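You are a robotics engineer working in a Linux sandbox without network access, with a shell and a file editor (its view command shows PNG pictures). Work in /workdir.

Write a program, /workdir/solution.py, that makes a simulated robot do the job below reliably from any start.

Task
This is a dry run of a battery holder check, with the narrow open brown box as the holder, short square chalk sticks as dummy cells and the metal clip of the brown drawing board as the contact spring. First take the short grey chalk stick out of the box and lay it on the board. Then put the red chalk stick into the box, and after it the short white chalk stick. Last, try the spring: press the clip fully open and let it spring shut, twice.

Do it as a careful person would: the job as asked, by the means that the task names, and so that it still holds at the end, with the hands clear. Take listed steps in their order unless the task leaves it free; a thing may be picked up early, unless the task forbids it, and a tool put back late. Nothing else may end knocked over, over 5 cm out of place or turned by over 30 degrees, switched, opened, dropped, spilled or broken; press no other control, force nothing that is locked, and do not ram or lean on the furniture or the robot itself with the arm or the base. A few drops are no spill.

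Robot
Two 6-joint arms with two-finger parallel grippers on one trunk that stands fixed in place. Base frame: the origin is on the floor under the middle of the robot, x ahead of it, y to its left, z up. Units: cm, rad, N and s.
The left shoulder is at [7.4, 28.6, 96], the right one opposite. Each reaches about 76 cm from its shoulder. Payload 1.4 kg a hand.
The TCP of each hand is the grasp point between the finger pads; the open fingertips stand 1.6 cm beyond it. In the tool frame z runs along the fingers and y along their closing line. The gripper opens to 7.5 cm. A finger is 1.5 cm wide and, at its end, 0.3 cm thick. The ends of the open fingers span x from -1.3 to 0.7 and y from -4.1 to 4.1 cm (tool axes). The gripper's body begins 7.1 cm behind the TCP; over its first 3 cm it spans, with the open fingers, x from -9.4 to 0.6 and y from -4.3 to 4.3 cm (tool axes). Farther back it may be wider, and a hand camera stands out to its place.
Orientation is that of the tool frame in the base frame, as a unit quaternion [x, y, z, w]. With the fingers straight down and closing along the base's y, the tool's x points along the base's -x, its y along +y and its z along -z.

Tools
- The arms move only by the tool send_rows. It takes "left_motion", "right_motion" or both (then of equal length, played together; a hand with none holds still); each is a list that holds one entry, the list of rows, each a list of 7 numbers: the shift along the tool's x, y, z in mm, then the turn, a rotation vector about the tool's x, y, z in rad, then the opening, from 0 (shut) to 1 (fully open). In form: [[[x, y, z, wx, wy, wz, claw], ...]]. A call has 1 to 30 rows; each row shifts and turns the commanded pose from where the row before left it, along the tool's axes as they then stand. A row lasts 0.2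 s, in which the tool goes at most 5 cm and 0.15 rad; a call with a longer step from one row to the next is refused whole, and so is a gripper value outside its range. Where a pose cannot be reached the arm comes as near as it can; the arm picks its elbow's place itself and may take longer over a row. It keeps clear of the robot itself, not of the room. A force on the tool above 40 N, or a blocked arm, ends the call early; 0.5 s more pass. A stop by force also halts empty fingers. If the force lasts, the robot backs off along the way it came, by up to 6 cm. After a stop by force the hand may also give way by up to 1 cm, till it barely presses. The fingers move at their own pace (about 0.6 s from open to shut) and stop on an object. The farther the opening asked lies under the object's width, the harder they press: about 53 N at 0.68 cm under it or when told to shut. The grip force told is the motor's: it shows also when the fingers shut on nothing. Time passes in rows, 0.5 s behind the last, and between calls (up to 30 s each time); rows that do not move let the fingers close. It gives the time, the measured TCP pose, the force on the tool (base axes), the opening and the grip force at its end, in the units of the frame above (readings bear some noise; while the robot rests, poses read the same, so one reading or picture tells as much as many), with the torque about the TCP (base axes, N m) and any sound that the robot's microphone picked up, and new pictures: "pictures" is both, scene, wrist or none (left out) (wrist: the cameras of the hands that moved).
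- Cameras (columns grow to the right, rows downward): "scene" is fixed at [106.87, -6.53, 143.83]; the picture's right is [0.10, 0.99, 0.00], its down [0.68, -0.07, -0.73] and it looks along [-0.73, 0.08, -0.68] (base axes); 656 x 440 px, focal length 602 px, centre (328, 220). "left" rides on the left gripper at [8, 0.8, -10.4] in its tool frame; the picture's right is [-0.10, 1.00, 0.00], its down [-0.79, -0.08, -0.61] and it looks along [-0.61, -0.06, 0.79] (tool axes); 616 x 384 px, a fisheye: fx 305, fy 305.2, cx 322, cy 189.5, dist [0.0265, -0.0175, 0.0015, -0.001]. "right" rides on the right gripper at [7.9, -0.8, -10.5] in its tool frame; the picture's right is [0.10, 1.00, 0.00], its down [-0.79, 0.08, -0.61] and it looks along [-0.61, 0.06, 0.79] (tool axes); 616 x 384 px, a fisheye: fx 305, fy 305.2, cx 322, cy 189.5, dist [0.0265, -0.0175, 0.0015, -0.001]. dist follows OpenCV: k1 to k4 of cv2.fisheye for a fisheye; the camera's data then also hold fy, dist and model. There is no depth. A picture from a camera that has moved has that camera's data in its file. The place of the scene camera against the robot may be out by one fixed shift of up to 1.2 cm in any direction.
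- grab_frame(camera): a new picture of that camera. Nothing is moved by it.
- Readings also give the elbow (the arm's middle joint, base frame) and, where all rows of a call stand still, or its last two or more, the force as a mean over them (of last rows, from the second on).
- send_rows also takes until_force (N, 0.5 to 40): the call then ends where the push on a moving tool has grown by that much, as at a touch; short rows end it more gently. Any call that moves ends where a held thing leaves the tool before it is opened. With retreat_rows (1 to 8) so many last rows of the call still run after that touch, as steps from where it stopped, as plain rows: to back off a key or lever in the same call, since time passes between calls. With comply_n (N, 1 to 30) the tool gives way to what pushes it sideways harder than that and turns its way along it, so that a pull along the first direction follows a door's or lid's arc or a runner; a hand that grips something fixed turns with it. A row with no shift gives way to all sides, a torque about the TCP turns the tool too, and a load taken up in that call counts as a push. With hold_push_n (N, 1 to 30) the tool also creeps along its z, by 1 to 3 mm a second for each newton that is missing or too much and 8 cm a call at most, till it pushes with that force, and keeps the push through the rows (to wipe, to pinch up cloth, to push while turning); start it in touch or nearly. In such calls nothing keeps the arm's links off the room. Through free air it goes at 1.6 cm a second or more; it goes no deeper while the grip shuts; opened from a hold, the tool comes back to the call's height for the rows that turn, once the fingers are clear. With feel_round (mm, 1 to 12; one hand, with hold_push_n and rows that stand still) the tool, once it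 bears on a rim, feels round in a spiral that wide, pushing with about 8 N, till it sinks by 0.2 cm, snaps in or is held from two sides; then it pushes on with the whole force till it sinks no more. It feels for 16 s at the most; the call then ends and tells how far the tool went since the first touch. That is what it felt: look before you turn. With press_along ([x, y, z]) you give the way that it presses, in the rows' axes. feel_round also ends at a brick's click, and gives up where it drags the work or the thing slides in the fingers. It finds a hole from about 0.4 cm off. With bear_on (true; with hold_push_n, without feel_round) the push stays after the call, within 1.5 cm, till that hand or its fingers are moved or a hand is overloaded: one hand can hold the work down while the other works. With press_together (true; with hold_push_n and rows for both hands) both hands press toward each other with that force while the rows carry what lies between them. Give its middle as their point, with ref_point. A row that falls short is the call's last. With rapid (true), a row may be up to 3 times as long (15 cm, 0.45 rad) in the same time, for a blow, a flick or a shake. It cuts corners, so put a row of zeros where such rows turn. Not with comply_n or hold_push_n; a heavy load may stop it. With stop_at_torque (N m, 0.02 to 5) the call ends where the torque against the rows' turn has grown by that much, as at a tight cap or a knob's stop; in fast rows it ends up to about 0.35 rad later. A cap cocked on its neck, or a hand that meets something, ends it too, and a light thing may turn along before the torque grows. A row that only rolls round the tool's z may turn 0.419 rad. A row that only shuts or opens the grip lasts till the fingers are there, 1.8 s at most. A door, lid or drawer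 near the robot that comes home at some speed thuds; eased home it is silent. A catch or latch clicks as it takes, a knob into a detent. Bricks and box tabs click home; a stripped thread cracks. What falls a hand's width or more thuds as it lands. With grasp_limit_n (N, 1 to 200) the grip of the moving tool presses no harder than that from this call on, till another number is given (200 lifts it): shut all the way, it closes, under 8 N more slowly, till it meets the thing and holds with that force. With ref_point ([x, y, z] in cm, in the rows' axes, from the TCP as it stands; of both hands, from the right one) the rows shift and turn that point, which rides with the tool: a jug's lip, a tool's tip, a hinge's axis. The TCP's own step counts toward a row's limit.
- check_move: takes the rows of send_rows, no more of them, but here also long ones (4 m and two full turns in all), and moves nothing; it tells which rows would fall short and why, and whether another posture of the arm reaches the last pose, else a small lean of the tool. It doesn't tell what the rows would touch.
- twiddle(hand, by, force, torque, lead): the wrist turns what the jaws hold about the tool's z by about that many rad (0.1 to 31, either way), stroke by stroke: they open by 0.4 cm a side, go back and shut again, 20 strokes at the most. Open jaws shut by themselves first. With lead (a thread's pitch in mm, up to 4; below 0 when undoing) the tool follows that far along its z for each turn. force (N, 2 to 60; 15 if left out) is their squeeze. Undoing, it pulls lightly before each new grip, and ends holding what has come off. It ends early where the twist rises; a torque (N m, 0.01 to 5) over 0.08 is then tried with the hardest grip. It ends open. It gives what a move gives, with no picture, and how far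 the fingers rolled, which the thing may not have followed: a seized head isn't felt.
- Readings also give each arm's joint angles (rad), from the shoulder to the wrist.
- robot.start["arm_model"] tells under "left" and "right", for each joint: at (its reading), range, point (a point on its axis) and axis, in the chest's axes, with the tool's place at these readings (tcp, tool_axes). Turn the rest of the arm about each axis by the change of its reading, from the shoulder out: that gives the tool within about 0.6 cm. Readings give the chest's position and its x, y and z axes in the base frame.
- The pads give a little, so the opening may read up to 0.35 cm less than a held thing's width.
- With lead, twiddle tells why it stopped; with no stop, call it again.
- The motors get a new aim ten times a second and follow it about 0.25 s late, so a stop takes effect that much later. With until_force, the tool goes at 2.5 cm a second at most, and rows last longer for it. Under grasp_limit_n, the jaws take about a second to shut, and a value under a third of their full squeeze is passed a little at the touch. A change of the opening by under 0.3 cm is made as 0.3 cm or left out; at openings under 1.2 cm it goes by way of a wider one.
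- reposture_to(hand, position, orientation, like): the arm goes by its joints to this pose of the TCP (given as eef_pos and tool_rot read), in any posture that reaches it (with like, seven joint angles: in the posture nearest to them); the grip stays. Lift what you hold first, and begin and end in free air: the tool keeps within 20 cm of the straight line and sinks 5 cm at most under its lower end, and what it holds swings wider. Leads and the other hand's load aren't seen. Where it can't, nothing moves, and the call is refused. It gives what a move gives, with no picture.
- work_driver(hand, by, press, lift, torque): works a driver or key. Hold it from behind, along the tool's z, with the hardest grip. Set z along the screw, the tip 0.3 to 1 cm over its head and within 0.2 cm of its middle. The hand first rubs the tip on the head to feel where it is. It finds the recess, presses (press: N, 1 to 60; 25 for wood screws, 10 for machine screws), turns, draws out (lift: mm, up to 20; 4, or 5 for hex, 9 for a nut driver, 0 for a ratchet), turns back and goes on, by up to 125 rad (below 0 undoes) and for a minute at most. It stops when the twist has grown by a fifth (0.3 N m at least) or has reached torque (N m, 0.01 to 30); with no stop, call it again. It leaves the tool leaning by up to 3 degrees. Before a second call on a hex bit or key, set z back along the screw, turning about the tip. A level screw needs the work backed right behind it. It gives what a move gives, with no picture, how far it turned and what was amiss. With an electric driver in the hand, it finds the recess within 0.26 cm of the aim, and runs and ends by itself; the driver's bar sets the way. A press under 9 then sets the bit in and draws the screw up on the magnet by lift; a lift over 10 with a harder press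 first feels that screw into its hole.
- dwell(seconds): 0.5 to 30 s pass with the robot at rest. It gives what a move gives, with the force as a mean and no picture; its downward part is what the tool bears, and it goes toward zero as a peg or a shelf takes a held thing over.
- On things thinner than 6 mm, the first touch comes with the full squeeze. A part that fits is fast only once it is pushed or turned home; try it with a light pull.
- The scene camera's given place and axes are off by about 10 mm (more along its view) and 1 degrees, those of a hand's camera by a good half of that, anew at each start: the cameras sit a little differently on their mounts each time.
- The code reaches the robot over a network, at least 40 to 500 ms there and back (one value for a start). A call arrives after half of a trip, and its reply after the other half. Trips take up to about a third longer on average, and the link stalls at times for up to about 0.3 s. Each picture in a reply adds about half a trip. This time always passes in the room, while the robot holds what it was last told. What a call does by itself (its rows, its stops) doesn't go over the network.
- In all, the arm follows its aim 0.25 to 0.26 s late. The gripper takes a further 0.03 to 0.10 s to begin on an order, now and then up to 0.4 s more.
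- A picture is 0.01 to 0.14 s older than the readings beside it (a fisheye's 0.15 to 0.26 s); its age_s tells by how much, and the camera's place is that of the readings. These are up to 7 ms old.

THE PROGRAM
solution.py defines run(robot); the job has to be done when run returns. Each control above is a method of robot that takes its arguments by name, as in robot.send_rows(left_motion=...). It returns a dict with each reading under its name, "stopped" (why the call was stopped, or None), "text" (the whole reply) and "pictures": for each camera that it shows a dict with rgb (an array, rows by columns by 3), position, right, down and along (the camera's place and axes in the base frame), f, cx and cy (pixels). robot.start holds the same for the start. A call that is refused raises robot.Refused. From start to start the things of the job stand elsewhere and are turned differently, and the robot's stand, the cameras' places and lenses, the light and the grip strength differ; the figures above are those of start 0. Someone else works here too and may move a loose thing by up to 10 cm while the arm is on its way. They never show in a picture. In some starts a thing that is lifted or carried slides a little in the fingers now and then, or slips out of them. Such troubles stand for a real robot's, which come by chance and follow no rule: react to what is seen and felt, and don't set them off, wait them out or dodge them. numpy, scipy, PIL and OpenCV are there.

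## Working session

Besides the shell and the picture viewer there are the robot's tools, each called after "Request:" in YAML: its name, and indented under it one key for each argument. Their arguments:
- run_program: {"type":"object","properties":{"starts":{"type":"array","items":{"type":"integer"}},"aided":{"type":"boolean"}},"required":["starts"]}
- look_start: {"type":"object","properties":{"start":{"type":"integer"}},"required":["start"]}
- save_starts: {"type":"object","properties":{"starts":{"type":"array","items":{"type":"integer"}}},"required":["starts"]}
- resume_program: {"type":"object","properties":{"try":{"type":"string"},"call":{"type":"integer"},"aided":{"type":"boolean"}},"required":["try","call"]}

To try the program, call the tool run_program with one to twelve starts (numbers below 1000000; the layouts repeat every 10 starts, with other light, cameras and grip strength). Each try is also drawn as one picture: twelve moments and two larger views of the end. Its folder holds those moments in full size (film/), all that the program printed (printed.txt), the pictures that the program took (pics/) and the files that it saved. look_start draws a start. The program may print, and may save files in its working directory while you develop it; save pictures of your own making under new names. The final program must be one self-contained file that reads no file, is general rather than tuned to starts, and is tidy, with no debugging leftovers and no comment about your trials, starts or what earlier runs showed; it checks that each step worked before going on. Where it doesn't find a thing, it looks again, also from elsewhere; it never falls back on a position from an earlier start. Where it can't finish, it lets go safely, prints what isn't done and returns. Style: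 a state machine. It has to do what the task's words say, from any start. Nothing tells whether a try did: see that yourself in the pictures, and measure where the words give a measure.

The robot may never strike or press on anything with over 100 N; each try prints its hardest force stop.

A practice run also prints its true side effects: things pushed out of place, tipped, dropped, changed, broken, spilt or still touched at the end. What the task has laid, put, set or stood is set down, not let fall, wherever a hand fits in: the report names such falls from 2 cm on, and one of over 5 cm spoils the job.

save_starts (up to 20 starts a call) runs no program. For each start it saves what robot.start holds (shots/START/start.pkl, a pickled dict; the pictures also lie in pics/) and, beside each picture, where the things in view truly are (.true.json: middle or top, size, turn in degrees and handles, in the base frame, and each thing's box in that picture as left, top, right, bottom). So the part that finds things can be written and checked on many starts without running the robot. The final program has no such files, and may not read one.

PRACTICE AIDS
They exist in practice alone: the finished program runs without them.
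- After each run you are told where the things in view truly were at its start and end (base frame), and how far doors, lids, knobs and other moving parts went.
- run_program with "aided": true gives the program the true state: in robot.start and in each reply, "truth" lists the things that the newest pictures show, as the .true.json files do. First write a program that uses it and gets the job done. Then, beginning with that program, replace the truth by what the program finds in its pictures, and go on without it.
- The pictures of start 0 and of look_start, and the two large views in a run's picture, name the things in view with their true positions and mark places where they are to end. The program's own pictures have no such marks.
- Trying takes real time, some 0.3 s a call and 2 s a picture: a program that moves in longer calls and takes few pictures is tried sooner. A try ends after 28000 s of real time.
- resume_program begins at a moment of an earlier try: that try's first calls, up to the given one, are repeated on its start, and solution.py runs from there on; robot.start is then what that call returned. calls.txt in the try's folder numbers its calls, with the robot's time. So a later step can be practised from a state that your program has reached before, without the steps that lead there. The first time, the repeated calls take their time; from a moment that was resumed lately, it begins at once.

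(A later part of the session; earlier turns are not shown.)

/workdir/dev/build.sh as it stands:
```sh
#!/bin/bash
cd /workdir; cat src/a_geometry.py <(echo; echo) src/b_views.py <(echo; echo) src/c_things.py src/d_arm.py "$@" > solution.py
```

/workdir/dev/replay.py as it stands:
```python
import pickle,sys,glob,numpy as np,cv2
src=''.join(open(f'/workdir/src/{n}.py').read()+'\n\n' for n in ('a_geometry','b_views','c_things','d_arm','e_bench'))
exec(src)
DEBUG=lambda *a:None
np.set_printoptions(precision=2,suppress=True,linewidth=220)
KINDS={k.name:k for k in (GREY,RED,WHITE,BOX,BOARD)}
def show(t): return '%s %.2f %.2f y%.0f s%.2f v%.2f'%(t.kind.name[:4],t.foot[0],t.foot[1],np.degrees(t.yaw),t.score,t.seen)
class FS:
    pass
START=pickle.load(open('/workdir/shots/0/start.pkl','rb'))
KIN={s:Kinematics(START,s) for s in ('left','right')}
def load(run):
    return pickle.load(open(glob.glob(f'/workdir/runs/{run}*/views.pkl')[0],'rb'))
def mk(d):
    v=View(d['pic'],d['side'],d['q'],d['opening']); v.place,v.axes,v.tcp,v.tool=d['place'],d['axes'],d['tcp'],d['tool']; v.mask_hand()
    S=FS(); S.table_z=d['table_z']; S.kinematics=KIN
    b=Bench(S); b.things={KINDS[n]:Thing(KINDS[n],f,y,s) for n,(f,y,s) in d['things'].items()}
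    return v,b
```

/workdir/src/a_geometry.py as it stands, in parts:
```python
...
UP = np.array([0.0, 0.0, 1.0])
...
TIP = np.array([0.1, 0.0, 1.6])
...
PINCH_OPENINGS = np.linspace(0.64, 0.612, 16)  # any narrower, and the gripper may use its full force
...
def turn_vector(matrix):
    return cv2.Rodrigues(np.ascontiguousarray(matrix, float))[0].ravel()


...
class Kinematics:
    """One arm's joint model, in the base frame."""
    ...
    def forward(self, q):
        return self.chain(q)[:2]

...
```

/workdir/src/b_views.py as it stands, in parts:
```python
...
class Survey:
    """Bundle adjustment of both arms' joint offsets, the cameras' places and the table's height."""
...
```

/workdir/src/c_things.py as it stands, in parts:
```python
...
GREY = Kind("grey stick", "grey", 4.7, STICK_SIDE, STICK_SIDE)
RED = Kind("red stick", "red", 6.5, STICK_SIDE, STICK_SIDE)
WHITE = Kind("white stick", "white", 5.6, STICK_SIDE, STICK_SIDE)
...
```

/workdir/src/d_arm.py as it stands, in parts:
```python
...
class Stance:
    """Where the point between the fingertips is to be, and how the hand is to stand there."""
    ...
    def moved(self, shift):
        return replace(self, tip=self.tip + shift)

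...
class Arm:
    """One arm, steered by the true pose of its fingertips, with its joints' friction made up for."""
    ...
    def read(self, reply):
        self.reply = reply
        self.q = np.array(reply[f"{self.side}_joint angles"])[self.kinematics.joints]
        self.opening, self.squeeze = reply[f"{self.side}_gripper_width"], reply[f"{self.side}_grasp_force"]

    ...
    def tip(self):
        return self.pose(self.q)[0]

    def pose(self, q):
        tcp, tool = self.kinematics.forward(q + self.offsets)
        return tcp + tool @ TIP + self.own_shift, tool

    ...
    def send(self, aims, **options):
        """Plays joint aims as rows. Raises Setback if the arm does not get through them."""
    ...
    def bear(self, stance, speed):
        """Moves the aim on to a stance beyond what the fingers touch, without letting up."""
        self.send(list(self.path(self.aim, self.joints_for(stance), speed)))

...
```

Request:
run_program:
  starts: [1,3,4]
  aided: true

```text
start 1: the program ran to its end; ended at 226 s after 128 calls; force stops 0; side effects: none; picture: runs/030_start1/film.png
truly, at the start (base frame, cm): grey pastel stick middle [58.0, -14.0, 76.5], turned 0.0 degrees; drawing board top [44.5, 14.1, 76.4], turned -178.0 degrees; sanguine pastel stick middle [40.9, -14.7, 76.3], turned 22.0 degrees; willow box top [58.0, -14.0, 76.1], turned -90.0 degrees; white pastel stick middle [51.6, -15.3, 76.3], turned 142.0 degrees; drawing board clip middle [45.1, -1.3, 77.4], turned to -0.0 degrees (shut 0.0, open 32.0); drawing board middle [44.5, 12.9, 76.9], turned -178.0 degrees; willow charcoal box middle [58.0, -14.0, 76.9], turned -90.0 degrees
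truly, at the end (base frame, cm): grey pastel stick middle [44.8, 10.4, 76.7], turned 44.0 degrees; drawing board top [44.5, 14.1, 76.4], turned -178.0 degrees; sanguine pastel stick middle [58.3, -17.1, 76.5], turned -91.0 degrees; willow box top [58.1, -13.8, 76.1], turned -90.0 degrees; white pastel stick middle [58.9, -10.1, 76.5], turned 89.0 degrees; drawing board clip middle [45.1, -1.3, 77.4], turned to -0.0 degrees (shut 0.0, open 32.0); drawing board middle [44.5, 12.9, 76.9], turned -178.0 degrees
truly, parts that move: drawing board clip turns from 0 (shut) to 32 (open) degrees: -0 at the start, -0 to 32 on the way, -0 at the end
Setback in carry: the box is not seen under the hand
The job is done.

start 3: the program ran to its end; ended at 229 s after 127 calls; force stops 0; side effects: none; picture: runs/030_start3/film.png
truly, at the start (base frame, cm): grey pastel stick middle [63.0, -14.0, 76.5], turned 0.0 degrees; drawing board top [52.4, 11.7, 76.4], turned -3.0 degrees; sanguine pastel stick middle [54.0, -11.9, 76.3], turned -170.0 degrees; willow box top [63.0, -14.0, 76.1], turned -90.0 degrees; white pastel stick middle [47.8, -10.0, 76.3], turned 104.0 degrees; drawing board clip middle [53.0, 27.1, 77.4], turned to -0.0 degrees (shut 0.0, open 32.0); drawing board middle [52.4, 12.9, 76.9], turned -3.0 degrees; sandpaper block middle [72.0, -52.0, 76.4], turned -70.0 degrees
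truly, at the end (base frame, cm): grey pastel stick middle [51.3, 7.6, 76.7], turned 39.0 degrees; drawing board top [52.4, 11.7, 76.4], turned -3.0 degrees; sanguine pastel stick middle [64.9, -16.4, 76.5], turned 89.0 degrees; willow box top [64.3, -13.5, 76.1], turned -90.0 degrees; white pastel stick middle [65.5, -9.7, 76.5], turned -91.0 degrees; drawing board clip middle [53.1, 27.1, 77.4], turned to -0.0 degrees (shut 0.0, open 32.0); drawing board middle [52.4, 12.9, 76.9], turned -3.0 degrees
truly, parts that move: drawing board clip turns from 0 (shut) to 32 (open) degrees: -0 at the start, -0 to 32 on the way, -0 at the end
Setback in carry: the box is not seen under the hand
The job is done.

start 4: the program ran to its end; ended at 258 s after 125 calls; force stops 0; side effects: none; picture: runs/030_start4/film.png
truly, at the start (base frame, cm): grey pastel stick middle [53.0, -14.0, 76.5], turned 0.0 degrees; drawing board top [41.0, 16.1, 76.4], turned 1.0 degrees; sanguine pastel stick middle [32.2, -5.7, 76.3], turned 90.0 degrees; willow box top [53.0, -14.0, 76.1], turned -90.0 degrees; white pastel stick middle [37.7, -9.3, 76.3], turned 65.0 degrees; drawing board clip middle [40.7, 31.5, 77.4], turned to -0.0 degrees (shut 0.0, open 32.0); drawing board middle [41.0, 17.3, 76.9], turned 1.0 degrees; finished leaf study middle [71.5, 24.5, 76.0], its own corners [[56.1, 34.2, 76.0], [57.2, 13.2, 76.0], [86.9, 14.8, 76.2], [85.8, 35.7, 76.0]], 100% lying open; sandpaper block middle [62.0, -52.0, 76.4], turned -70.0 degrees
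truly, at the end (base frame, cm): grey pastel stick middle [39.7, 11.0, 76.7], turned 51.0 degrees; drawing board top [41.0, 16.1, 76.4], turned 1.0 degrees; sanguine pastel stick middle [52.9, -17.3, 76.5], turned 91.0 degrees; willow box top [52.8, -14.1, 76.1], turned -89.0 degrees; white pastel stick middle [52.6, -10.4, 76.5], turned 91.0 degrees; drawing board clip middle [40.7, 31.5, 77.4], turned to -0.0 degrees (shut 0.0, open 32.0); drawing board middle [41.0, 17.3, 76.9], turned 1.0 degrees; willow charcoal box middle [52.8, -14.1, 76.9], turned -89.0 degrees
truly, parts that move: drawing board clip turns from 0 (shut) to 32 (open) degrees: -0 at the start, -0 to -0 on the way, -0 at the end
Setback in find_clip: the clip is out of reach
Setback in find_clip: the clip is out of reach
Setback in find_clip: the clip is out of reach
Setback in find_clip: the clip is out of reach
Setback in find_clip: the clip is out of reach
Setback in find_clip: the clip is out of reach
Setback in find_clip: the clip is out of reach
Setback in find_clip: the clip is out of reach
Setback in find_clip: the clip is out of reach
Setback in find_clip: the clip is out of reach
Setback in find_clip: the clip is out of reach
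Not done: press the clip fully open and let it spring shut
Not done: press the clip fully open and let it spring shut
Not done: look over the sticks
```

```bash
cd /workdir && cat > dev/log.sh <<'EOF'
#!/bin/bash
# compact view of a run's log: log.sh RUN [first,last] [width]
grep -v "true:" /workdir/runs/$1*/out.txt | sed -e 's/ stick//' -e 's/  */ /g' -e 's/\[ /[/g' -e 's/ \]/]/g' -e 's/ F \[.*//' -e 's/ m \[[^]]*\]//' | cut -c1-${3:-150} | sed -n "${2:-1,400}p"
EOF
for r in 030_start1 030_start3; do echo == $r; dev/log.sh $r 1,400 140 | grep -B4 -A1 '!!'; dev/log.sh $r | grep "press \|released\|brown\|hold\|review"; done; dev/log.sh 030_start4 1,400 140| grep -A8 -m1 find_clip
```

```text
== 030_start1
 hold whit 54.5 -15.6 y-39 s0.97 v0.33 [0.03 -0.04 0.] 0.0 4.5
carry white t120 tip [54.52 -15.52 3.12] w 0.62 4.5 hpr [-37.45 3.44 3.44]
 look#17 t126 [61.56 -10.22 3.77] err [0.21 -0.15 0.54] tz 76.27 | box 60.9 -13.8 y91 s0.99 v0.59 | grey 47.3 10.9 y45 s1.00 v1.00 | red 61.
 hold whit 61.4 -10.2 y-92 s0.98 v0.32 [-0.06 -0.13 0.] 0.03 4.3
 !! Setback('the box is not seen under the hand')
recover white t126 tip [61.56 -10.22 3.77] w 0.62 4.3 hpr [-89.42 3.44 17.19]
 hold grey 61.1 -14.1 y-2 s0.95 v0.11 [0.61 0.05 0.] 0.0 3.9
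 hold grey 47.3 10.0 y45 s1.00 v0.22 [0.04 0.06 0.] 0.0 4.0
 brown 0.95 0.92
 hold red 43.9 -14.5 y22 s1.00 v0.36 [0.1 0.06 0.] 0.0 4.0
 hold red 61.0 -16.8 y-91 s0.96 v0.36 [0.04 -0.13 0.] 0.1 4.5
 hold whit 54.5 -15.6 y-39 s0.97 v0.33 [0.03 -0.04 0.] 0.0 4.5
 hold whit 61.4 -10.2 y-92 s0.98 v0.32 [-0.06 -0.13 0.] 0.03 4.3
review white t150 tip [58.58 -11.07 7.02] w 7.46 0.0 hpr [19.66 0. 0.]
 review grey 47.4 10.4 y42 s0.95 v1.00 red 61.4 -16.8 y89 s0.96 v1.00 whit 61.6 -10.0 y91 s0.97 v0.93 boar 47.2 13.0 y-88 s0.99 v0.59 box 61.1 -13.6 y
 press 2.0 [17.14 -0.1 3.18] -0.09
 press 3.0 [17.13 -0.11 3.05] -0.11
 press 4.0 [17.35 -0.05 2.76] 0.15
 press 5.0 [17.68 -0.02 2.23] 0.69
 press 6.0 [17.9 -0.11 1.75] 1.11
 press 7.0 [17.92 -0.04 1.78] 1.08
 press 8.0 [17.86 -0.08 1.61] 1.04
 released 1.45
 press 2.0 [17.41 -0.13 3.21] 0.04
 press 3.0 [17.49 -0.09 3.19] 0.0
 press 4.0 [17.68 0.02 2.75] 0.4
 press 5.0 [17.93 -0.05 2.22] 0.77
 press 6.0 [18.06 -0.08 1.81] 1.23
 press 7.0 [18.12 0. 1.85] 1.16
 press 8.0 [18.07 -0. 1.72] 1.08
 released 1.49
review white t221 tip [46.53 -2.06 5.68] w 0.0 39.9 hpr [-84.35 10.31 3.44]
 review grey 45.1 12.5 y46 s0.96 v1.00 red 60.4 -14.3 y91 s0.77 v1.00 whit 60.4 -7.2 y94 s0.98 v0.92 boar 44.8 15.1 y-85 s1.00 v0.59 box 60.1 -10.9 y9
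== 030_start3
 hold whit 48.2 -9.6 y105 s1.00 v0.33 [0.05 -0.11 0.] 0.0 5.1
carry white t118 tip [48.12 -9.68 2.92] w 0.63 5.1 hpr [104.61 0. 0.]
 look#16 t128 [65.48 -9.35 3.28] err [0.2 0.05 0.08] tz 75.81 | boar 52.6 13.5 y88 s1.00 v0.30 | box 64.6 -13.2 y90 s0.87 v0.87 | grey 52.0 
 hold whit 65.0 -9.3 y-101 s0.90 v0.31 [-0.07 -0.52 0.] 0.05 5.1
 !! Setback('the box is not seen under the hand')
recover white t128 tip [65.48 -9.35 3.28] w 0.63 5.1 hpr [-89.67 0. 24.06]
 hold grey 64.4 -13.6 y-3 s1.00 v0.13 [0.22 -0.1 0.] 0.0 45.3
 hold grey 51.0 7.5 y39 s1.00 v0.29 [-0.34 -0.06 0.] 0.0 44.7
 brown 0.95 0.97
 hold red 54.4 -11.6 y11 s1.00 v0.31 [0.07 0.1 0.] 0.0 2.1
 hold red 64.3 -16.2 y-99 s0.98 v0.32 [-0.1 -0.42 0.] 0.07 1.8
 hold whit 48.2 -9.6 y105 s1.00 v0.33 [0.05 -0.11 0.] 0.0 5.1
 hold whit 65.0 -9.3 y-101 s0.90 v0.31 [-0.07 -0.52 0.] 0.05 5.1
review white t154 tip [58.77 -11.63 7.18] w 7.47 0.0 hpr [19.12 0. 0.]
 review boar 52.7 13.4 y88 s1.00 v0.60 grey 51.6 8.0 y39 s0.96 v1.00 red 65.6 -15.8 y89 s0.79 v1.00 whit 66.0 -9.3 y90 s0.94 v1.00 box 64.9 -12.9 y90 
 press 2.0 [17.49 0.18 3.16] 0.02
 press 3.0 [17.33 0.22 3.08] -0.06
 press 4.0 [17.37 0.12 3.09] -0.13
 press 5.0 [17.88 0.16 2.21] 0.69
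 press 6.0 [17.97 0.16 1.74] 1.12
 press 7.0 [18.06 0.14 1.68] 1.06
 press 8.0 [18.01 0.15 1.62] 0.97
 released 1.35
 press 2.0 [17.38 0.02 3.16] 0.02
 press 3.0 [17.35 0.03 3.14] -0.06
 press 4.0 [17.58 -0. 2.83] 0.21
 press 5.0 [17.87 -0.05 2.31] 0.7
 press 6.0 [18.06 0.01 1.82] 1.2
 press 7.0 [18.09 -0.02 1.74] 1.1
 press 8.0 [18.15 -0.04 1.66] 1.0
 released 1.33
review white t224 tip [52.68 30.25 5.74] w 0.0 41.3 hpr [88.22 0. 0.]
 review boar 52.7 13.3 y88 s1.00 v0.60 grey 51.5 7.9 y39 s0.95 v1.00 red 65.5 -15.7 y89 s0.75 v1.00 whit 65.9 -9.3 y90 s0.93 v1.00 box 64.8 -12.9 y91 
find_clip red t207 tip [50.09 -17.71 7.01] w 7.5 0.1 hpr [15.48 0. 0.]
 look#27 t215 [30.58 35.94 15.09] err [0.25 0.18 0.09] tz 75.98 | box 52.7 -13.8 y90 s0.95 v0.85 | grey 39.7 11.2 y48 s0.95 v1.00 | red 52.8
 look#28 t221 [37.46 36.09 10.56] err [-0.09 -0.11 -0.45] tz 75.90 | box 52.7 -13.8 y90 s0.95 v0.85 | grey 39.7 11.2 y48 s0.95 v1.00 | red 5
 look#29 t227 [41.48 34.07 7.53] err [-0.07 -0.46 -0.44] tz 75.93 | box 52.7 -13.8 y90 s0.95 v0.85 | grey 39.7 11.2 y48 s0.95 v1.00 | red 52
 !! Setback('the clip is out of reach')
recover red t227 tip [41.48 34.07 7.53] w 7.5 0.0 hpr [50.69 0. 0.]
choose_step red t231 tip [41.41 34.07 7.3] w 7.5 0.1 hpr [50.69 0. 0.]
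find_clip red t231 tip [41.41 34.07 7.3] w 7.5 0.1 hpr [50.69 0. 0.]
 !! Setback('the clip is out of reach')
```

```bash
cd /workdir && cat >> dev/replay.py <<'EOF'
def sends(run):
    return pickle.load(open(glob.glob(f'/workdir/runs/{run}*/sends.pkl')[0],'rb'))
EOF
cat > tmp/t.py <<'EOF'
exec(open('dev/replay.py').read())
S=sends('030_start3')
for s in S:
    if s['state'] in('grasp','lift') and s['t']<60: print(s['state'],round(s['t'],1),s['w'],s['sq'],s['tip'],s['F'],[(t['name'][:4],t.get('centre'),t.get('yaw')) for t in s['truth'] if t['name'][:4] in('grey','will')])
print()
NM={'grey pastel stick':GREY,'sanguine pastel stick':RED,'white pastel stick':WHITE}
for run in ('029','030_start1','030_start3','030_start4'):
  for d in load(run):
    for t in d['truth']:
        if t['name'] in NM and NM[t['name']].name==d['held']:
            tcp,tool=KIN['right'].forward(d['q']); rt=tcp+tool@TIP; et=d['tcp']+d['tool']@TIP; tr=np.array(t['centre'])-[0,0,.32]
            print(run,d['held'][:4],'true-read',tr-rt,'true-est',tr-et,'rot',np.degrees(turn_vector(d['tool']@tool.T)))
S=sends('030_start4'); s=[x for x in S if x['side']=='left'][-3]
print(np.degrees(s['off']),np.degrees(s['q']),np.degrees(KIN['left'].low),np.degrees(KIN['left'].high))
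print({k:v for k,v in load('030_start4')[-1]['things'].items()})
EOF
python tmp/t.py
```

```text
grasp 33.7 2.82 0.1 [ 63.88 -13.43   0.41] [-3.8, 0.1, 5.3] [('grey', [63.3, -13.9, 76.5], 0.0), ('will', [63.3, -13.9, 76.9], -90.0)]
grasp 34.6 2.82 0.1 [ 64.01 -13.33   0.72] [-14.9, -4.1, 0.6] [('grey', [63.4, -13.9, 76.5], 0.0), ('will', [63.4, -13.9, 76.9], -90.0)]
grasp 35.7 1.2 0.0 [ 64.04 -13.32   0.69] [-0.5, 0.7, 1.0] [('grey', [63.4, -13.9, 76.5], 0.0), ('will', [63.4, -13.9, 76.9], -90.0)]
grasp 36.6 0.63 1.2 [ 63.99 -13.33   0.67] [8.8, 3.5, 0.4] [('grey', [63.4, -13.8, 76.5], 0.0), ('will', [63.4, -13.8, 76.9], -90.0)]
grasp 37.7 1.23 0.1 [ 64.03 -13.32   0.75] [-0.3, -0.3, -0.2] [('grey', [63.4, -13.8, 76.5], 0.0), ('will', [63.4, -13.8, 76.9], -90.0)]
grasp 39.3 0.57 45.8 [ 64.21 -13.31   0.81] [-4.9, -1.2, 0.8] [('grey', [63.6, -13.7, 76.8], 0.0), ('will', [63.6, -13.8, 76.9], -90.0)]
lift 40.9 0.57 45.2 [ 64.19 -13.18   2.71] [5.0, 0.8, -1.9] [('grey', [63.6, -13.8, 78.7], 0.0), ('will', [63.5, -13.8, 76.9], -90.0)]
lift 42.0 0.54 44.6 [ 64.15 -13.32   3.35] [8.4, 2.0, -0.8] [('grey', [63.5, -13.8, 79.2], 0.0), ('will', [63.5, -13.8, 76.9], -90.0)]
lift 42.9 0.54 45.3 [ 64.15 -13.32   3.35] [7.0, 1.7, -2.3] [('grey', [63.5, -13.8, 79.2], 0.0), ('will', [63.5, -13.8, 76.9], -90.0)]

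029 grey true-read [-0.24 -0.   -0.28] true-est [-0.32  0.19 -0.12] rot [-0.2   0.27  1.18]
029 grey true-read [ 0.12 -0.42 -0.56] true-est [-0.1  -0.36 -0.48] rot [-0.13 -0.07  1.12]
029 red  true-read [ 0.07 -0.16  0.02] true-est [-0.2  -0.05 -0.1 ] rot [ 0.2  -0.08  0.85]
029 red  true-read [-0.35  0.06 -0.09] true-est [-0.4   0.05 -0.32] rot [ 0.11 -0.05  1.24]
029 whit true-read [ 0.01 -0.08 -0.21] true-est [-0.18  0.18 -0.36] rot [0.21 0.01 0.91]
029 whit true-read [-0.21 -0.19 -0.17] true-est [-0.34  0.17 -0.36] rot [-0.06  0.05  0.89]
030_start1 grey true-read [-0.06  0.67  0.42] true-est [-2.51  0.06 -0.84] rot [ 0.52 -5.19  1.79]
030_start1 grey true-read [-0.13  1.77  0.27] true-est [-2.19 -0.   -0.61] rot [ 2.88 -4.83  1.84]
030_start1 red  true-read [ 0.13  0.95 -0.18] true-est [-2.79  0.07 -0.21] rot [ 1.65 -5.27  1.98]
030_start1 red  true-read [-0.67  0.55  0.51] true-est [-3.03 -0.16 -0.32] rot [ 0.35 -5.62  2.38]
030_start1 whit true-read [-0.48  0.7   0.02] true-est [-3.02  0.02 -0.35] rot [ 0.6  -5.55  2.59]
030_start1 whit true-read [-0.44  0.92  0.88] true-est [-2.96  0.02 -0.36] rot [ 0.89 -5.32  2.16]
030_start3 grey true-read [-0.12  0.18 -0.07] true-est [-0.65 -0.33 -0.19] rot [-1.69 -1.8   1.9 ]
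030_start3 grey true-read [ 0.05  0.3  -0.08] true-est [-0.33 -0.46 -0.27] rot [-0.59 -2.57  1.96]
030_start3 red  true-read [ 0.09  0.26 -0.02] true-est [-0.6  -0.26  0.1 ] rot [-1.1  -2.1   2.68]
030_start3 red  true-read [-0.29  0.51  0.2 ] true-est [-0.81 -0.38 -0.06] rot [-1.48 -1.65  2.63]
030_start3 whit true-read [0.28 0.5  0.07] true-est [-0.42 -0.32  0.15] rot [-0.53 -2.27  2.9 ]
030_start3 whit true-read [-0.45  0.41  0.22] true-est [-0.78 -0.55  0.09] rot [-1.6  -1.97  2.4 ]
030_start4 grey true-read [-0.36 -0.23 -0.36] true-est [-0.31 -0.25 -0.04] rot [ 2.51  0.55 -1.47]
030_start4 grey true-read [ 0.03 -0.82 -0.77] true-est [-0.08 -0.86 -0.46] rot [ 1.78  1.85 -1.61]
030_start4 red  true-read [-0.36 -0.25 -0.51] true-est [-0.06  0.02 -0.07] rot [ 1.35  1.38 -2.51]
030_start4 red  true-read [-0.26 -0.08 -0.29] true-est [-0.03 -0.08  0.03] rot [ 2.34  0.33 -2.38]
030_start4 whit true-read [-0.17 -0.26 -0.34] true-est [ 0.08 -0.2  -0.06] rot [ 1.81  0.98 -2.47]
030_start4 whit true-read [-0.23 -0.2  -0.29] true-est [ 0.04 -0.16 -0.02] rot [ 2.12  0.76 -2.07]
[-0.81  0.03 -0.25 -0.18 -1.09 -0.16] [-10.6   31.28  95.23  53.8   91.1   39.71] [-145.14  -85.14   34.38  -85.14    4.86 -115.14] [170.14 115.14 172.14  85.14 175.14 115.14]
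{'box': (array([ 52.68, -13.76,  75.98]), np.float64(1.577797295992974), np.float32(0.9507661)), 'grey stick': (array([39.66, 11.21, 76.38]), np.float64(0.8343263416717601), np.float32(0.9499037)), 'red stick': (array([ 52.8 , -17.04,  76.13]), np.float64(1.5782182469588413), np.float32(0.85060334)), 'white stick': (array([ 52.34, -10.28,  76.13]), np.float64(1.6051088916726046), np.float32(0.9212508)), 'board': (array([40.99, 17.43, 75.93]), np.float64(1.582154193268012), np.float32(0.89093673))}
```

```bash
cd /workdir && cat > tmp/t.py <<'EOF'
exec(open('dev/replay.py').read())
for run in ('030_start1','030_start3','030_start4'):
    S=sends(run); out=[]
    for a,s in zip(S,S[1:]):
        if s['state']=='grasp' and s['w']<1.0: out.append('%.2f>%.2f/%.1f(%.1fs)'%(a['w'],s['w'],s['sq'],s['t']-a['t']))
        if s['state']=='lift' and a['state']=='grasp': out.append('\n   ')
    print(run,' '.join(out))
S=sends('030_start3')
print([s['text'] for s in S if s['state']=='grasp' and s['sq']>30][0][:900])
for s in S:
    tr=[(t['centre'],t['yaw']) for t in s['truth'] if t['name'].startswith('willow c')]
    if tr and s['state'] in ('align_with_stick','carry','set_down','check_laid'): print(s['state'],round(s['t']),s['tip'],s['w'],tr)
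EOF
python tmp/t.py; ls runs; sed -n 1,52p dev/x5.py
```

```text
030_start1 1.24>0.68/0.1(1.0s) 1.28>0.62/3.8(1.0s) 
    1.28>0.62/4.6(1.0s) 
    1.28>0.62/4.3(1.0s) 
   
030_start3 1.20>0.63/1.2(0.9s) 1.23>0.57/45.8(1.6s) 
    1.26>0.69/0.7(0.9s) 1.20>0.63/2.5(0.9s) 
    1.26>0.63/4.9(1.1s) 
   
030_start4 1.24>0.68/0.0(1.2s) 1.28>0.62/2.8(1.2s) 
    1.24>0.70/0.0(1.2s) 1.20>0.64/1.6(1.0s) 1.24>0.68/0.1(1.3s) 1.28>0.62/3.5(1.3s) 
    1.28>0.64/2.8(1.3s) 
   
time_s: 39.3
left_eef_pos: [24.92, 39.73, 98.69]
left_tool_rot: [0.0, 1.0, 0.0, 0.001]
left_force: [0.5, -0.1, -0.3]
left_mean force: [0.26, -0.27, -0.07]
left_wrist_torque: [0.01, 0.03, 0.02]
left_gripper_width: 7.5
left_grasp_force: 0.1
left_joint angles: [-0.396, -0.075, 0.0, 1.869, 1.346, 1.569, -0.396]
left_elbow: [6.0, 30.01, 122.33]
right_eef_pos: [62.99, -13.98, 77.89]
right_tool_rot: [0.02, 0.972, 0.043, 0.23]
right_force: [-4.9, -1.2, 0.8]
right_mean force: [-3.28, -0.79, 0.69]
right_wrist_torque: [0.06, -0.05, 0.01]
right_gripper_width: 0.57
right_grasp_force: 45.8
right_joint angles: [0.265, 1.244, 0.0, 0.695, 0.731, 1.62, 0.297]
right_elbow: [32.09, -22.9, 104.51]
right joints allow a turn about the tool's z of: [1.745, -2.443]
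chest position: [0.0, 0.01, 95.99]
chest axes: [[1.0, 0.0, 0.0], [0.0, 1.0, 0.0], [0.0, 0.0, 1.0]]
align_with_stick 30 [ 63.68 -13.79   3.95] 2.82 [([63.0, -14.0, 76.9], -90.0)]
align_with_stick 31 [ 63.69 -13.83   3.95] 2.82 [([63.0, -14.0, 76.9], -90.0)]
carry 48 [51.19  7.71  3.36] 0.54 [([63.5, -13.8, 76.9], -90.0)]
carry 49 [51.19  7.71  3.36] 0.54 [([63.5, -13.8, 76.9], -90.0)]
set_down 51 [51.73  7.87  0.88] 0.54 [([63.5, -13.8, 76.9], -90.0)]
set_down 52 [51.68  7.99  0.94] 0.54 [([63.5, -13.8, 76.9], -90.0)]
set_down 53 [51.75  8.    1.06] 1.23 [([63.5, -13.8, 76.9], -90.0)]
set_down 55 [51.75  7.88  2.64] 1.23 [([63.5, -13.8, 76.9], -90.0)]
set_down 56 [51.88  8.09  3.47] 1.23 [([63.5, -13.8, 76.9], -90.0)]
check_laid 58 [49.26  5.63  6.87] 7.5 [([63.5, -13.8, 76.9], -90.0)]
check_laid 59 [49.22  5.6   6.81] 7.5 [([63.5, -13.8, 76.9], -90.0)]
align_with_stick 66 [ 54.51 -11.75   3.3 ] 2.85 [([63.5, -13.8, 76.9], -90.0)]
align_with_stick 67 [ 54.53 -11.7    3.4 ] 2.85 [([63.5, -13.8, 76.9], -90.0)]
carry 84 [ 64.74 -16.39   3.07] 0.63 [([63.5, -13.8, 76.9], -90.0)]
carry 86 [ 64.74 -16.39   3.07] 0.63 [([63.5, -13.8, 76.9], -90.0)]
set_down 90 [ 65.01 -16.2    0.46] 0.63 [([63.8, -13.7, 76.9], -90.0)]
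set_down 91 [ 65.09 -16.15   0.54] 0.63 [([63.9, -13.7, 76.9], -90.0)]
set_down 92 [ 65.27 -16.14   0.74] 1.23 [([63.8, -13.7, 76.9], -90.0)]
set_down 94 [ 65.22 -16.19   3.  ] 1.23 [([63.8, -13.7, 76.9], -90.0)]
check_laid 99 [ 60.28 -17.43   6.29] 7.47 [([63.8, -13.7, 76.9], -90.0)]
check_laid 100 [ 60.28 -17.32   6.29] 7.47 [([63.8, -13.7, 76.9], -90.0)]
align_with_stick 109 [48.34 -9.66  3.12] 2.76 [([63.8, -13.7, 76.9], -90.0)]
align_with_stick 110 [48.34 -9.66  3.12] 2.76 [([63.8, -13.7, 76.9], -90.0)]
carry 127 [65.5  -9.46  3.25] 0.63 [([63.8, -13.7, 76.9], -90.0)]
carry 128 [65.5  -9.46  3.25] 0.63 [([63.8, -13.7, 76.9], -90.0)]
002_start0
003_start0
003_start1
003_start2
004_start0
005_start0
006_start0
006_start3
007_start0
008_start0
009_start0
010_start0
011_start0
012_start0
013_start0
014_start0
015_start0
016_start0
017_start0
018_start0
019_start0
020_start0
021_start0
022_start0
023_start0
024_start0
025_start0
026_start0
027_start0
028_start0
029_start0
030_start1
030_start3
030_start4


def harness(robot, plans):
    rng=np.random.default_rng(3)
    K={s:Kinematics(robot.start,s) for s in ('left','right')}
    S=Survey(K); a=Arm(robot,'right',S)
    base=a.tip.copy(); a.stance=Stance(base,np.radians(-46.8)); a.claw=2.8
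    bias=base-[43.8,-15.2,76.0]
    a.set_opening(2.8,grasp_limit_n=200); a.rise(81,speed=5); a.settle_aim()
    where={'red':([43.8,-15.2,76.0],-47),'white':([52.5,-20.3,76.0],3),'grey':([48.3,10.0,76.4],44)}
    log={}
    for name,configs in plans:
        p,yaw=where[name]; p=np.array(p)+bias*[1,1,0]; broke=False
        for pitch,n,trial,args in configs:
            st=Stance(p,np.radians(yaw),pitch,0)
            a.travel(st.moved(3.5*UP),81,opening=3.2)
            a.touch_down(st.resting_on(p[2],3.2))
            z0=a.tip[2]; a.let_up()
            here=replace(st,tip=a.tip); L=[]
            a.set_opening(1.2); a.set_opening(0.85)
            for i in range(n):
                try: rec=trial(a,here,i,*args)
                except Setback as e: rec=(); print(i,e,a.reply["time_s"],a.tip,a.reply["right_force"],a.reply["text"].split("\n")[-2:])
                L.append((a.opening,a.reply['right_grasp_force'],*rec))
                if 'crash' in a.reply['text']: broke=True; break
            log[name,trial.__name__,args]=L
            F=np.array([l[1] for l in L])
            print(name,pitch,trial.__name__,args,'BROKE at' if broke else 'ok',len(L),'touches',(F>1).sum(),'F',np.round(np.percentile(F,[10,30,50,70,90,100]),1),'z %.2f %.2f'%(z0,a.tip[2]),L[-3:])
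            a.set_opening(3.0); a.rise(80,speed=5); a.settle_aim()
            if broke: break
    import pickle; pickle.dump(log,open('log.pkl','wb'))
def grip(a,o):
    t=a.reply['time_s']; a.claw=o; a.send([a.aim]); return round(a.reply['time_s']-t,1)
def free(a,here,i,wide,ask):
    grip(a,wide); w=a.opening
    if 'crash' in a.reply['text']: return ('opening',)
    return w,grip(a,ask)
def pressed(a,here,i,wide,ask,depth):
    grip(a,wide); a.bear(here.moved(-depth*UP),6); fz=a.reply['right_force'][2]
    t=grip(a,ask); w,f=a.opening,a.reply['right_grasp_force']
    if 'crash' in a.reply['text']: return ('closing',fz,t)
    a.bear(here,3)
    return fz,t,w,f
def carry(a,here,i,wide,ask):
    for k in range(25):
        grip(a,wide); grip(a,ask)
        if a.reply['right_grasp_force']>1.5: break
    f0=a.reply['right_grasp_force']
    a.go(here.moved(1.2*UP),speed=3); f1=a.reply['right_grasp_force']
    a.go(replace(here.moved([-6,0,1.5]),heading=here.heading+0.6),here.moved(1.5*UP),speed=12); f2=a.reply['right_grasp_force']
    a.touch_down(here); a.let_up()
    return k,f0,f1,f2
```

```bash
cd /workdir && sed -n 18,30p runs/030_start3/calls.txt | cut -c1-150; cat > dev/x7.py <<'EOF'

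def grip(a,o):
    t=a.reply['time_s']; a.claw=o; a.send([a.aim]); return round(a.reply['time_s']-t,1)
def run(robot):
    K={s:Kinematics(robot.start,s) for s in ('left','right')}
    S=Survey(K); a=Arm(robot,'right',S)
    for ask in (0.7,0.66,0.64,0.62,0.605):
        L=[]
        for i in range(14):
            grip(a,1.25); w=a.opening; t=grip(a,ask); L.append('%.2f>%.2f%s'%(w,a.opening,'/%.0fN,%.1fs'%(a.squeeze,t) if a.squeeze>1 or t>1.4 else ''))
        print(ask,' '.join(L))
EOF
dev/build.sh dev/x7.py
```

```text
18 35.7 s send_rows
19 36.6 s send_rows
20 37.7 s send_rows
21 39.3 s send_rows
22 40.9 s send_rows
23 42.0 s send_rows
24 42.9 s send_rows
25 47.7 s send_rows
26 48.6 s send_rows
27 51.3 s send_rows
28 52.2 s send_rows
29 53.3 s send_rows
30 54.8 s send_rows
```

Request:
run_program:
  starts: [3]
  aided: true

```text
start 3: the program ran to its end; ended at 147 s after 140 calls; force stops 0; side effects: none; picture: runs/031_start3/film.png
truly, at the start (base frame, cm): grey pastel stick middle [63.0, -14.0, 76.5], turned 0.0 degrees; drawing board top [52.4, 11.7, 76.4], turned -3.0 degrees; sanguine pastel stick middle [54.0, -11.9, 76.3], turned -170.0 degrees; willow box top [63.0, -14.0, 76.1], turned -90.0 degrees; white pastel stick middle [47.8, -10.0, 76.3], turned 104.0 degrees; drawing board clip middle [53.0, 27.1, 77.4], turned to -0.0 degrees (shut 0.0, open 32.0); drawing board middle [52.4, 12.9, 76.9], turned -3.0 degrees; sandpaper block middle [72.0, -52.0, 76.4], turned -70.0 degrees
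truly, at the end (base frame, cm): grey pastel stick middle [63.0, -14.0, 76.5], turned 0.0 degrees; drawing board top [52.4, 11.7, 76.4], turned -3.0 degrees; sanguine pastel stick middle [54.0, -11.9, 76.3], turned -170.0 degrees; willow box top [63.0, -14.0, 76.1], turned -90.0 degrees; white pastel stick middle [47.8, -10.0, 76.3], turned 104.0 degrees; drawing board clip middle [53.0, 27.1, 77.4], turned to -0.0 degrees (shut 0.0, open 32.0); drawing board middle [52.4, 12.9, 76.9], turned -3.0 degrees; sandpaper block middle [72.0, -52.0, 76.4], turned -70.0 degrees
truly, parts that move: drawing board clip turns from 0 (shut) to 32 (open) degrees: -0 at the start, -0 to -0 on the way, -0 at the end
0.7 1.23>0.63 1.23>0.69 1.29>0.78 1.26>0.75 1.23>0.66 1.26>0.75 1.26>0.69 1.29>0.78 1.29>0.75 1.26>0.72 1.23>0.63 1.23>0.69 1.29>0.78 1.26>0.75
0.66 1.23>0.69 1.29>0.57 1.26>0.75 1.23>0.69 1.29>0.57 1.26>0.72 1.23>0.66 1.26>0.69 1.29>0.60 1.29>0.60 1.29>0.57 1.26>0.75 1.26>0.69 1.29>0.60
0.64 1.29>0.57 1.29>0.57 1.26>0.72 1.23>0.66 1.26>0.69 1.29>0.60 1.29>0.57 1.29>0.57 1.26>0.72 1.23>0.63 1.23>0.69 1.29>0.54 1.26>0.72 1.20>0.60
0.62 1.20>0.63 1.23>0.66 1.26>0.72 1.20>0.60 1.20>0.63 1.23>0.66 1.26>0.72 1.20>0.63 1.23>0.63 1.23>0.66 1.26>0.54 1.23>0.66 1.26>0.54 1.23>0.69
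0.605 1.29>0.57 1.26>0.54 1.23>0.66 1.26>0.51 1.23>0.63 1.23>0.69 1.29>0.57 1.29>0.54 1.26>0.69 1.29>0.60 1.20>0.60 1.20>0.60 1.20>0.63 1.23>0.66
```

```bash
cd /workdir && cat > dev/x7.py <<'EOF'

def grip(a,o):
    t=a.reply['time_s']; a.claw=o; a.send([a.aim]); return round(a.reply['time_s']-t,1)
def run(robot):
    K={s:Kinematics(robot.start,s) for s in ('left','right')}
    S=Survey(K); a=Arm(robot,'right',S)
    a.claw=2.8
    here=Stance(a.tip.copy(),np.radians(0),np.radians(26.5))
    t=a.pose(a.q)[1]
    here=Stance(a.tip.copy(),np.arctan2(-t[0,1],t[1,1]),np.arccos(-t[2,2])); a.stance=here
    def grey():
        tr=[t for t in a.reply.get('truth',[]) if t['name'].startswith('grey')]
        return tr[0]['centre'] if tr else None
    for depth in (1.0,0.5,0.0,-0.3):
        grip(a,1.25); a.bear(here.moved(-depth*UP),4); L=[]; z=a.tip[2]-here.tip[2]
        for i in range(20):
            grip(a,1.25); w=a.opening; t=grip(a,0.638)
            L.append('%.2f>%.2f/%.0f%s'%(w,a.opening,a.squeeze,',%.1fs'%t if a.squeeze>8 or t>1.4 else ''))
            if 'crash' in a.reply['text']: print('BROKE',depth,L); return
        print(depth,'z %.2f %.2f'%(z,a.tip[2]-here.tip[2]),grey(),' '.join(L))
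EOF
dev/build.sh dev/x7.py
```

```text
(no output)
```

Request:
resume_program:
  try: "030_start3"
  call: 17
  aided: true

```text
start 3: the program ran to its end; ended at 217 s after 168 calls; force stops 0; side effects: pastel grey is still touched; picture: runs/032_start3/film.png
truly, at the start (base frame, cm): grey pastel stick middle [63.0, -14.0, 76.5], turned 0.0 degrees; drawing board top [52.4, 11.7, 76.4], turned -3.0 degrees; sanguine pastel stick middle [54.0, -11.9, 76.3], turned -170.0 degrees; willow box top [63.0, -14.0, 76.1], turned -90.0 degrees; white pastel stick middle [47.8, -10.0, 76.3], turned 104.0 degrees; drawing board clip middle [53.0, 27.1, 77.4], turned to -0.0 degrees (shut 0.0, open 32.0); drawing board middle [52.4, 12.9, 76.9], turned -3.0 degrees; sandpaper block middle [72.0, -52.0, 76.4], turned -70.0 degrees
truly, at the end (base frame, cm): grey pastel stick middle [63.9, -13.8, 76.5], turned 0.0 degrees; drawing board top [52.4, 11.7, 76.4], turned -3.0 degrees; sanguine pastel stick middle [54.0, -11.9, 76.3], turned -170.0 degrees; willow box top [63.9, -13.1, 76.1], turned -90.0 degrees; white pastel stick middle [47.8, -10.0, 76.3], turned 104.0 degrees; drawing board clip middle [53.0, 27.1, 77.4], turned to -0.0 degrees (shut 0.0, open 32.0); willow charcoal box middle [63.9, -13.1, 76.9], turned -90.0 degrees; soft charcoal pencil middle [76.7, -27.5, 76.3], turned -170.0 degrees; medium charcoal pencil middle [84.2, -13.6, 76.4], turned 107.0 degrees; paper blending stump middle [83.6, -22.9, 76.6], turned 17.0 degrees; pot sketch middle [85.2, -10.1, 76.0], its own corners [[70.9, 1.1, 76.0], [69.9, -19.9, 76.0], [99.6, -21.2, 76.0], [100.5, -0.3, 76.0]], 100% lying open; medium charcoal pencil middle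 [80.0, -28.6, 76.3], turned -168.0 degrees; soft charcoal pencil middle [85.6, -24.9, 76.3], turned -163.0 degrees; medium charcoal pencil middle [85.0, -26.7, 76.3], turned -168.0 degrees; medium charcoal pencil middle [86.8, -27.9, 76.3], turned 12.0 degrees; soft charcoal pencil middle [87.3, -25.4, 76.3], turned -168.0 degrees
truly, parts that move: drawing board clip turns from 0 (shut) to 32 (open) degrees: -0 at the start, -0 to -0 on the way, -0 at the end
1.0 z -0.24 -0.18 [63.9, -13.7, 76.5] 1.20>0.63/2 1.23>0.66/0 1.26>0.60/4 1.20>0.63/1 1.23>0.69/0 1.29>0.63/3 1.23>0.66/0 1.23>0.69/0 1.29>0.63/3 1.23>0.66/0,1.9s 1.26>0.69/0 1.29>0.63/3 1.23>0.66/0 1.26>0.72/0 1.20>0.63/1 1.23>0.66/0 1.26>0.60/4 1.20>0.63/1 1.23>0.69/0 1.29>0.63/3
0.5 z -0.30 -0.23 [64.0, -13.6, 76.5] 1.23>0.66/1 1.23>0.69/0 1.29>0.63/3 1.23>0.66/0 1.26>0.69/0 1.29>0.63/2 1.23>0.66/0 1.26>0.72/0 1.20>0.66/1 1.26>0.69/0 1.29>0.63/2 1.23>0.66/0 1.26>0.72/0 1.23>0.66/0 1.26>0.69/0 1.29>0.63/2 1.23>0.66/0,2.9s 1.26>0.72/0 1.20>0.63/1 1.23>0.69/0
0.0 z -0.17 0.12 [63.8, -13.8, 76.5] 1.29>0.63/3 1.23>0.66/1 1.26>0.69/0 1.29>0.63/2 1.23>0.66/0,2.7s 1.26>0.72/0 1.20>0.63/1 1.23>0.69/0 1.29>0.63/3 1.23>0.66/0 1.26>0.69/0 1.29>0.63/3 1.23>0.66/0 1.26>0.69/0 1.29>0.63/1 1.23>0.66/1 1.26>0.75/0 1.23>0.66/0 1.26>0.60/4 1.20>0.63/1
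-0.3 z -0.21 -0.15 [63.9, -13.8, 76.5] 1.23>0.69/0 1.29>0.63/3 1.23>0.66/0 1.26>0.69/0 1.29>0.63/2 1.23>0.66/0,3.1s 1.26>0.72/0 1.20>0.63/1 1.23>0.69/0 1.29>0.63/3 1.23>0.63/0 1.23>0.69/0 1.29>0.63/2 1.23>0.66/0 1.26>0.69/0 1.20>0.63/1 1.23>0.66/0 1.26>0.75/0 1.23>0.66/0 1.26>0.60/4
```

```bash
cd /workdir && cat > dev/x7.py <<'EOF'

def grip(a,o):
    t=a.reply['time_s']; a.claw=o; a.send([a.aim]); return round(a.reply['time_s']-t,1)
def run(robot):
    K={s:Kinematics(robot.start,s) for s in ('left','right')}
    S=Survey(K); a=Arm(robot,'right',S)
    def grey():
        tr=[t for t in a.reply.get('truth',[]) if t['name'].startswith('grey')]
        return (tr[0]['centre'],tr[0].get('tilt')) if tr else None
    L=[]
    for i in range(30):
        w=a.opening; t=grip(a,PINCH_OPENINGS[1])
        L.append('%.2f>%.2f/%.0f%s'%(w,a.opening,a.squeeze,',%.1fs z%.2f %s'%(t,a.tip[2],grey()) if a.squeeze>8 or t>1.4 or i==0 else ''))
        if 'crash' in a.reply['text']: print('BROKE'); break
        grip(a,1.25)
    print(' '.join(L),a.tip[2])
EOF
dev/build.sh dev/x7.py
```

```text
(no output)
```

Request:
resume_program:
  try: "030_start3"
  call: 20
  aided: true

```text
start 3: the program ran to its end; ended at 111 s after 60 calls; force stops 0; side effects: willow box is still touched; picture: runs/033_start3/film.png
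truly, at the start (base frame, cm): grey pastel stick middle [63.0, -14.0, 76.5], turned 0.0 degrees; drawing board top [52.4, 11.7, 76.4], turned -3.0 degrees; sanguine pastel stick middle [54.0, -11.9, 76.3], turned -170.0 degrees; willow box top [63.0, -14.0, 76.1], turned -90.0 degrees; white pastel stick middle [47.8, -10.0, 76.3], turned 104.0 degrees; drawing board clip middle [53.0, 27.1, 77.4], turned to -0.0 degrees (shut 0.0, open 32.0); drawing board middle [52.4, 12.9, 76.9], turned -3.0 degrees; sandpaper block middle [72.0, -52.0, 76.4], turned -70.0 degrees
truly, at the end (base frame, cm): grey pastel stick middle [63.5, -13.8, 76.5], turned 0.0 degrees; drawing board top [52.4, 11.7, 76.4], turned -3.0 degrees; sanguine pastel stick middle [54.0, -11.9, 76.3], turned -170.0 degrees; willow box top [63.5, -14.0, 76.1], turned -90.0 degrees; white pastel stick middle [47.8, -10.0, 76.3], turned 104.0 degrees; drawing board clip middle [53.0, 27.1, 77.4], turned to -0.0 degrees (shut 0.0, open 32.0); willow charcoal box middle [63.5, -14.0, 76.9], turned -90.0 degrees; soft charcoal pencil middle [76.7, -27.5, 76.3], turned -170.0 degrees; medium charcoal pencil middle [84.2, -13.6, 76.4], turned 107.0 degrees; paper blending stump middle [83.6, -22.9, 76.6], turned 17.0 degrees; pot sketch middle [85.2, -10.1, 76.0], its own corners [[70.9, 1.1, 76.0], [69.9, -19.9, 76.0], [99.6, -21.2, 76.0], [100.5, -0.3, 76.0]], 100% lying open; medium charcoal pencil middle [80.0, -28.6, 76.3], turned -168.0 degrees; soft charcoal pencil middle [85.6, -24.9, 76.3], turned -163.0 degrees; medium charcoal pencil middle [85.0, -26.7, 76.3], turned -168.0 degrees; medium charcoal pencil middle [86.8, -27.9, 76.3], turned 12.0 degrees; soft charcoal pencil middle [87.3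, -25.4, 76.3], turned -168.0 degrees
truly, parts that move: drawing board clip turns from 0 (shut) to 32 (open) degrees: -0 at the start, -0 to -0 on the way, -0 at the end
1.23>0.69/0,0.9s z76.14 ([63.4, -13.8, 76.5], 0) 1.29>0.63/3 1.23>0.66/0 1.26>0.69/0 1.29>0.63/2 1.23>0.66/0,5.7s z76.22 ([63.5, -13.7, 76.5], 2) 1.26>0.60/4 1.20>0.63/1 1.23>0.69/0 1.29>0.63/4 1.23>0.66/1 1.26>0.72/0 1.23>0.66/2 1.26>0.72/0 1.20>0.63/2 1.23>0.69/0 1.29>0.63/2 1.23>0.66/0,5.7s z76.27 ([63.5, -13.7, 76.5], 2) 1.26>0.72/0 1.20>0.63/2 1.23>0.69/0 1.29>0.63/4 1.23>0.66/1 1.26>0.72/0 1.20>0.63/2 1.23>0.69/0 1.29>0.63/4 1.23>0.66/1 1.26>0.72/0 1.20>0.63/2 76.25447026077396
```

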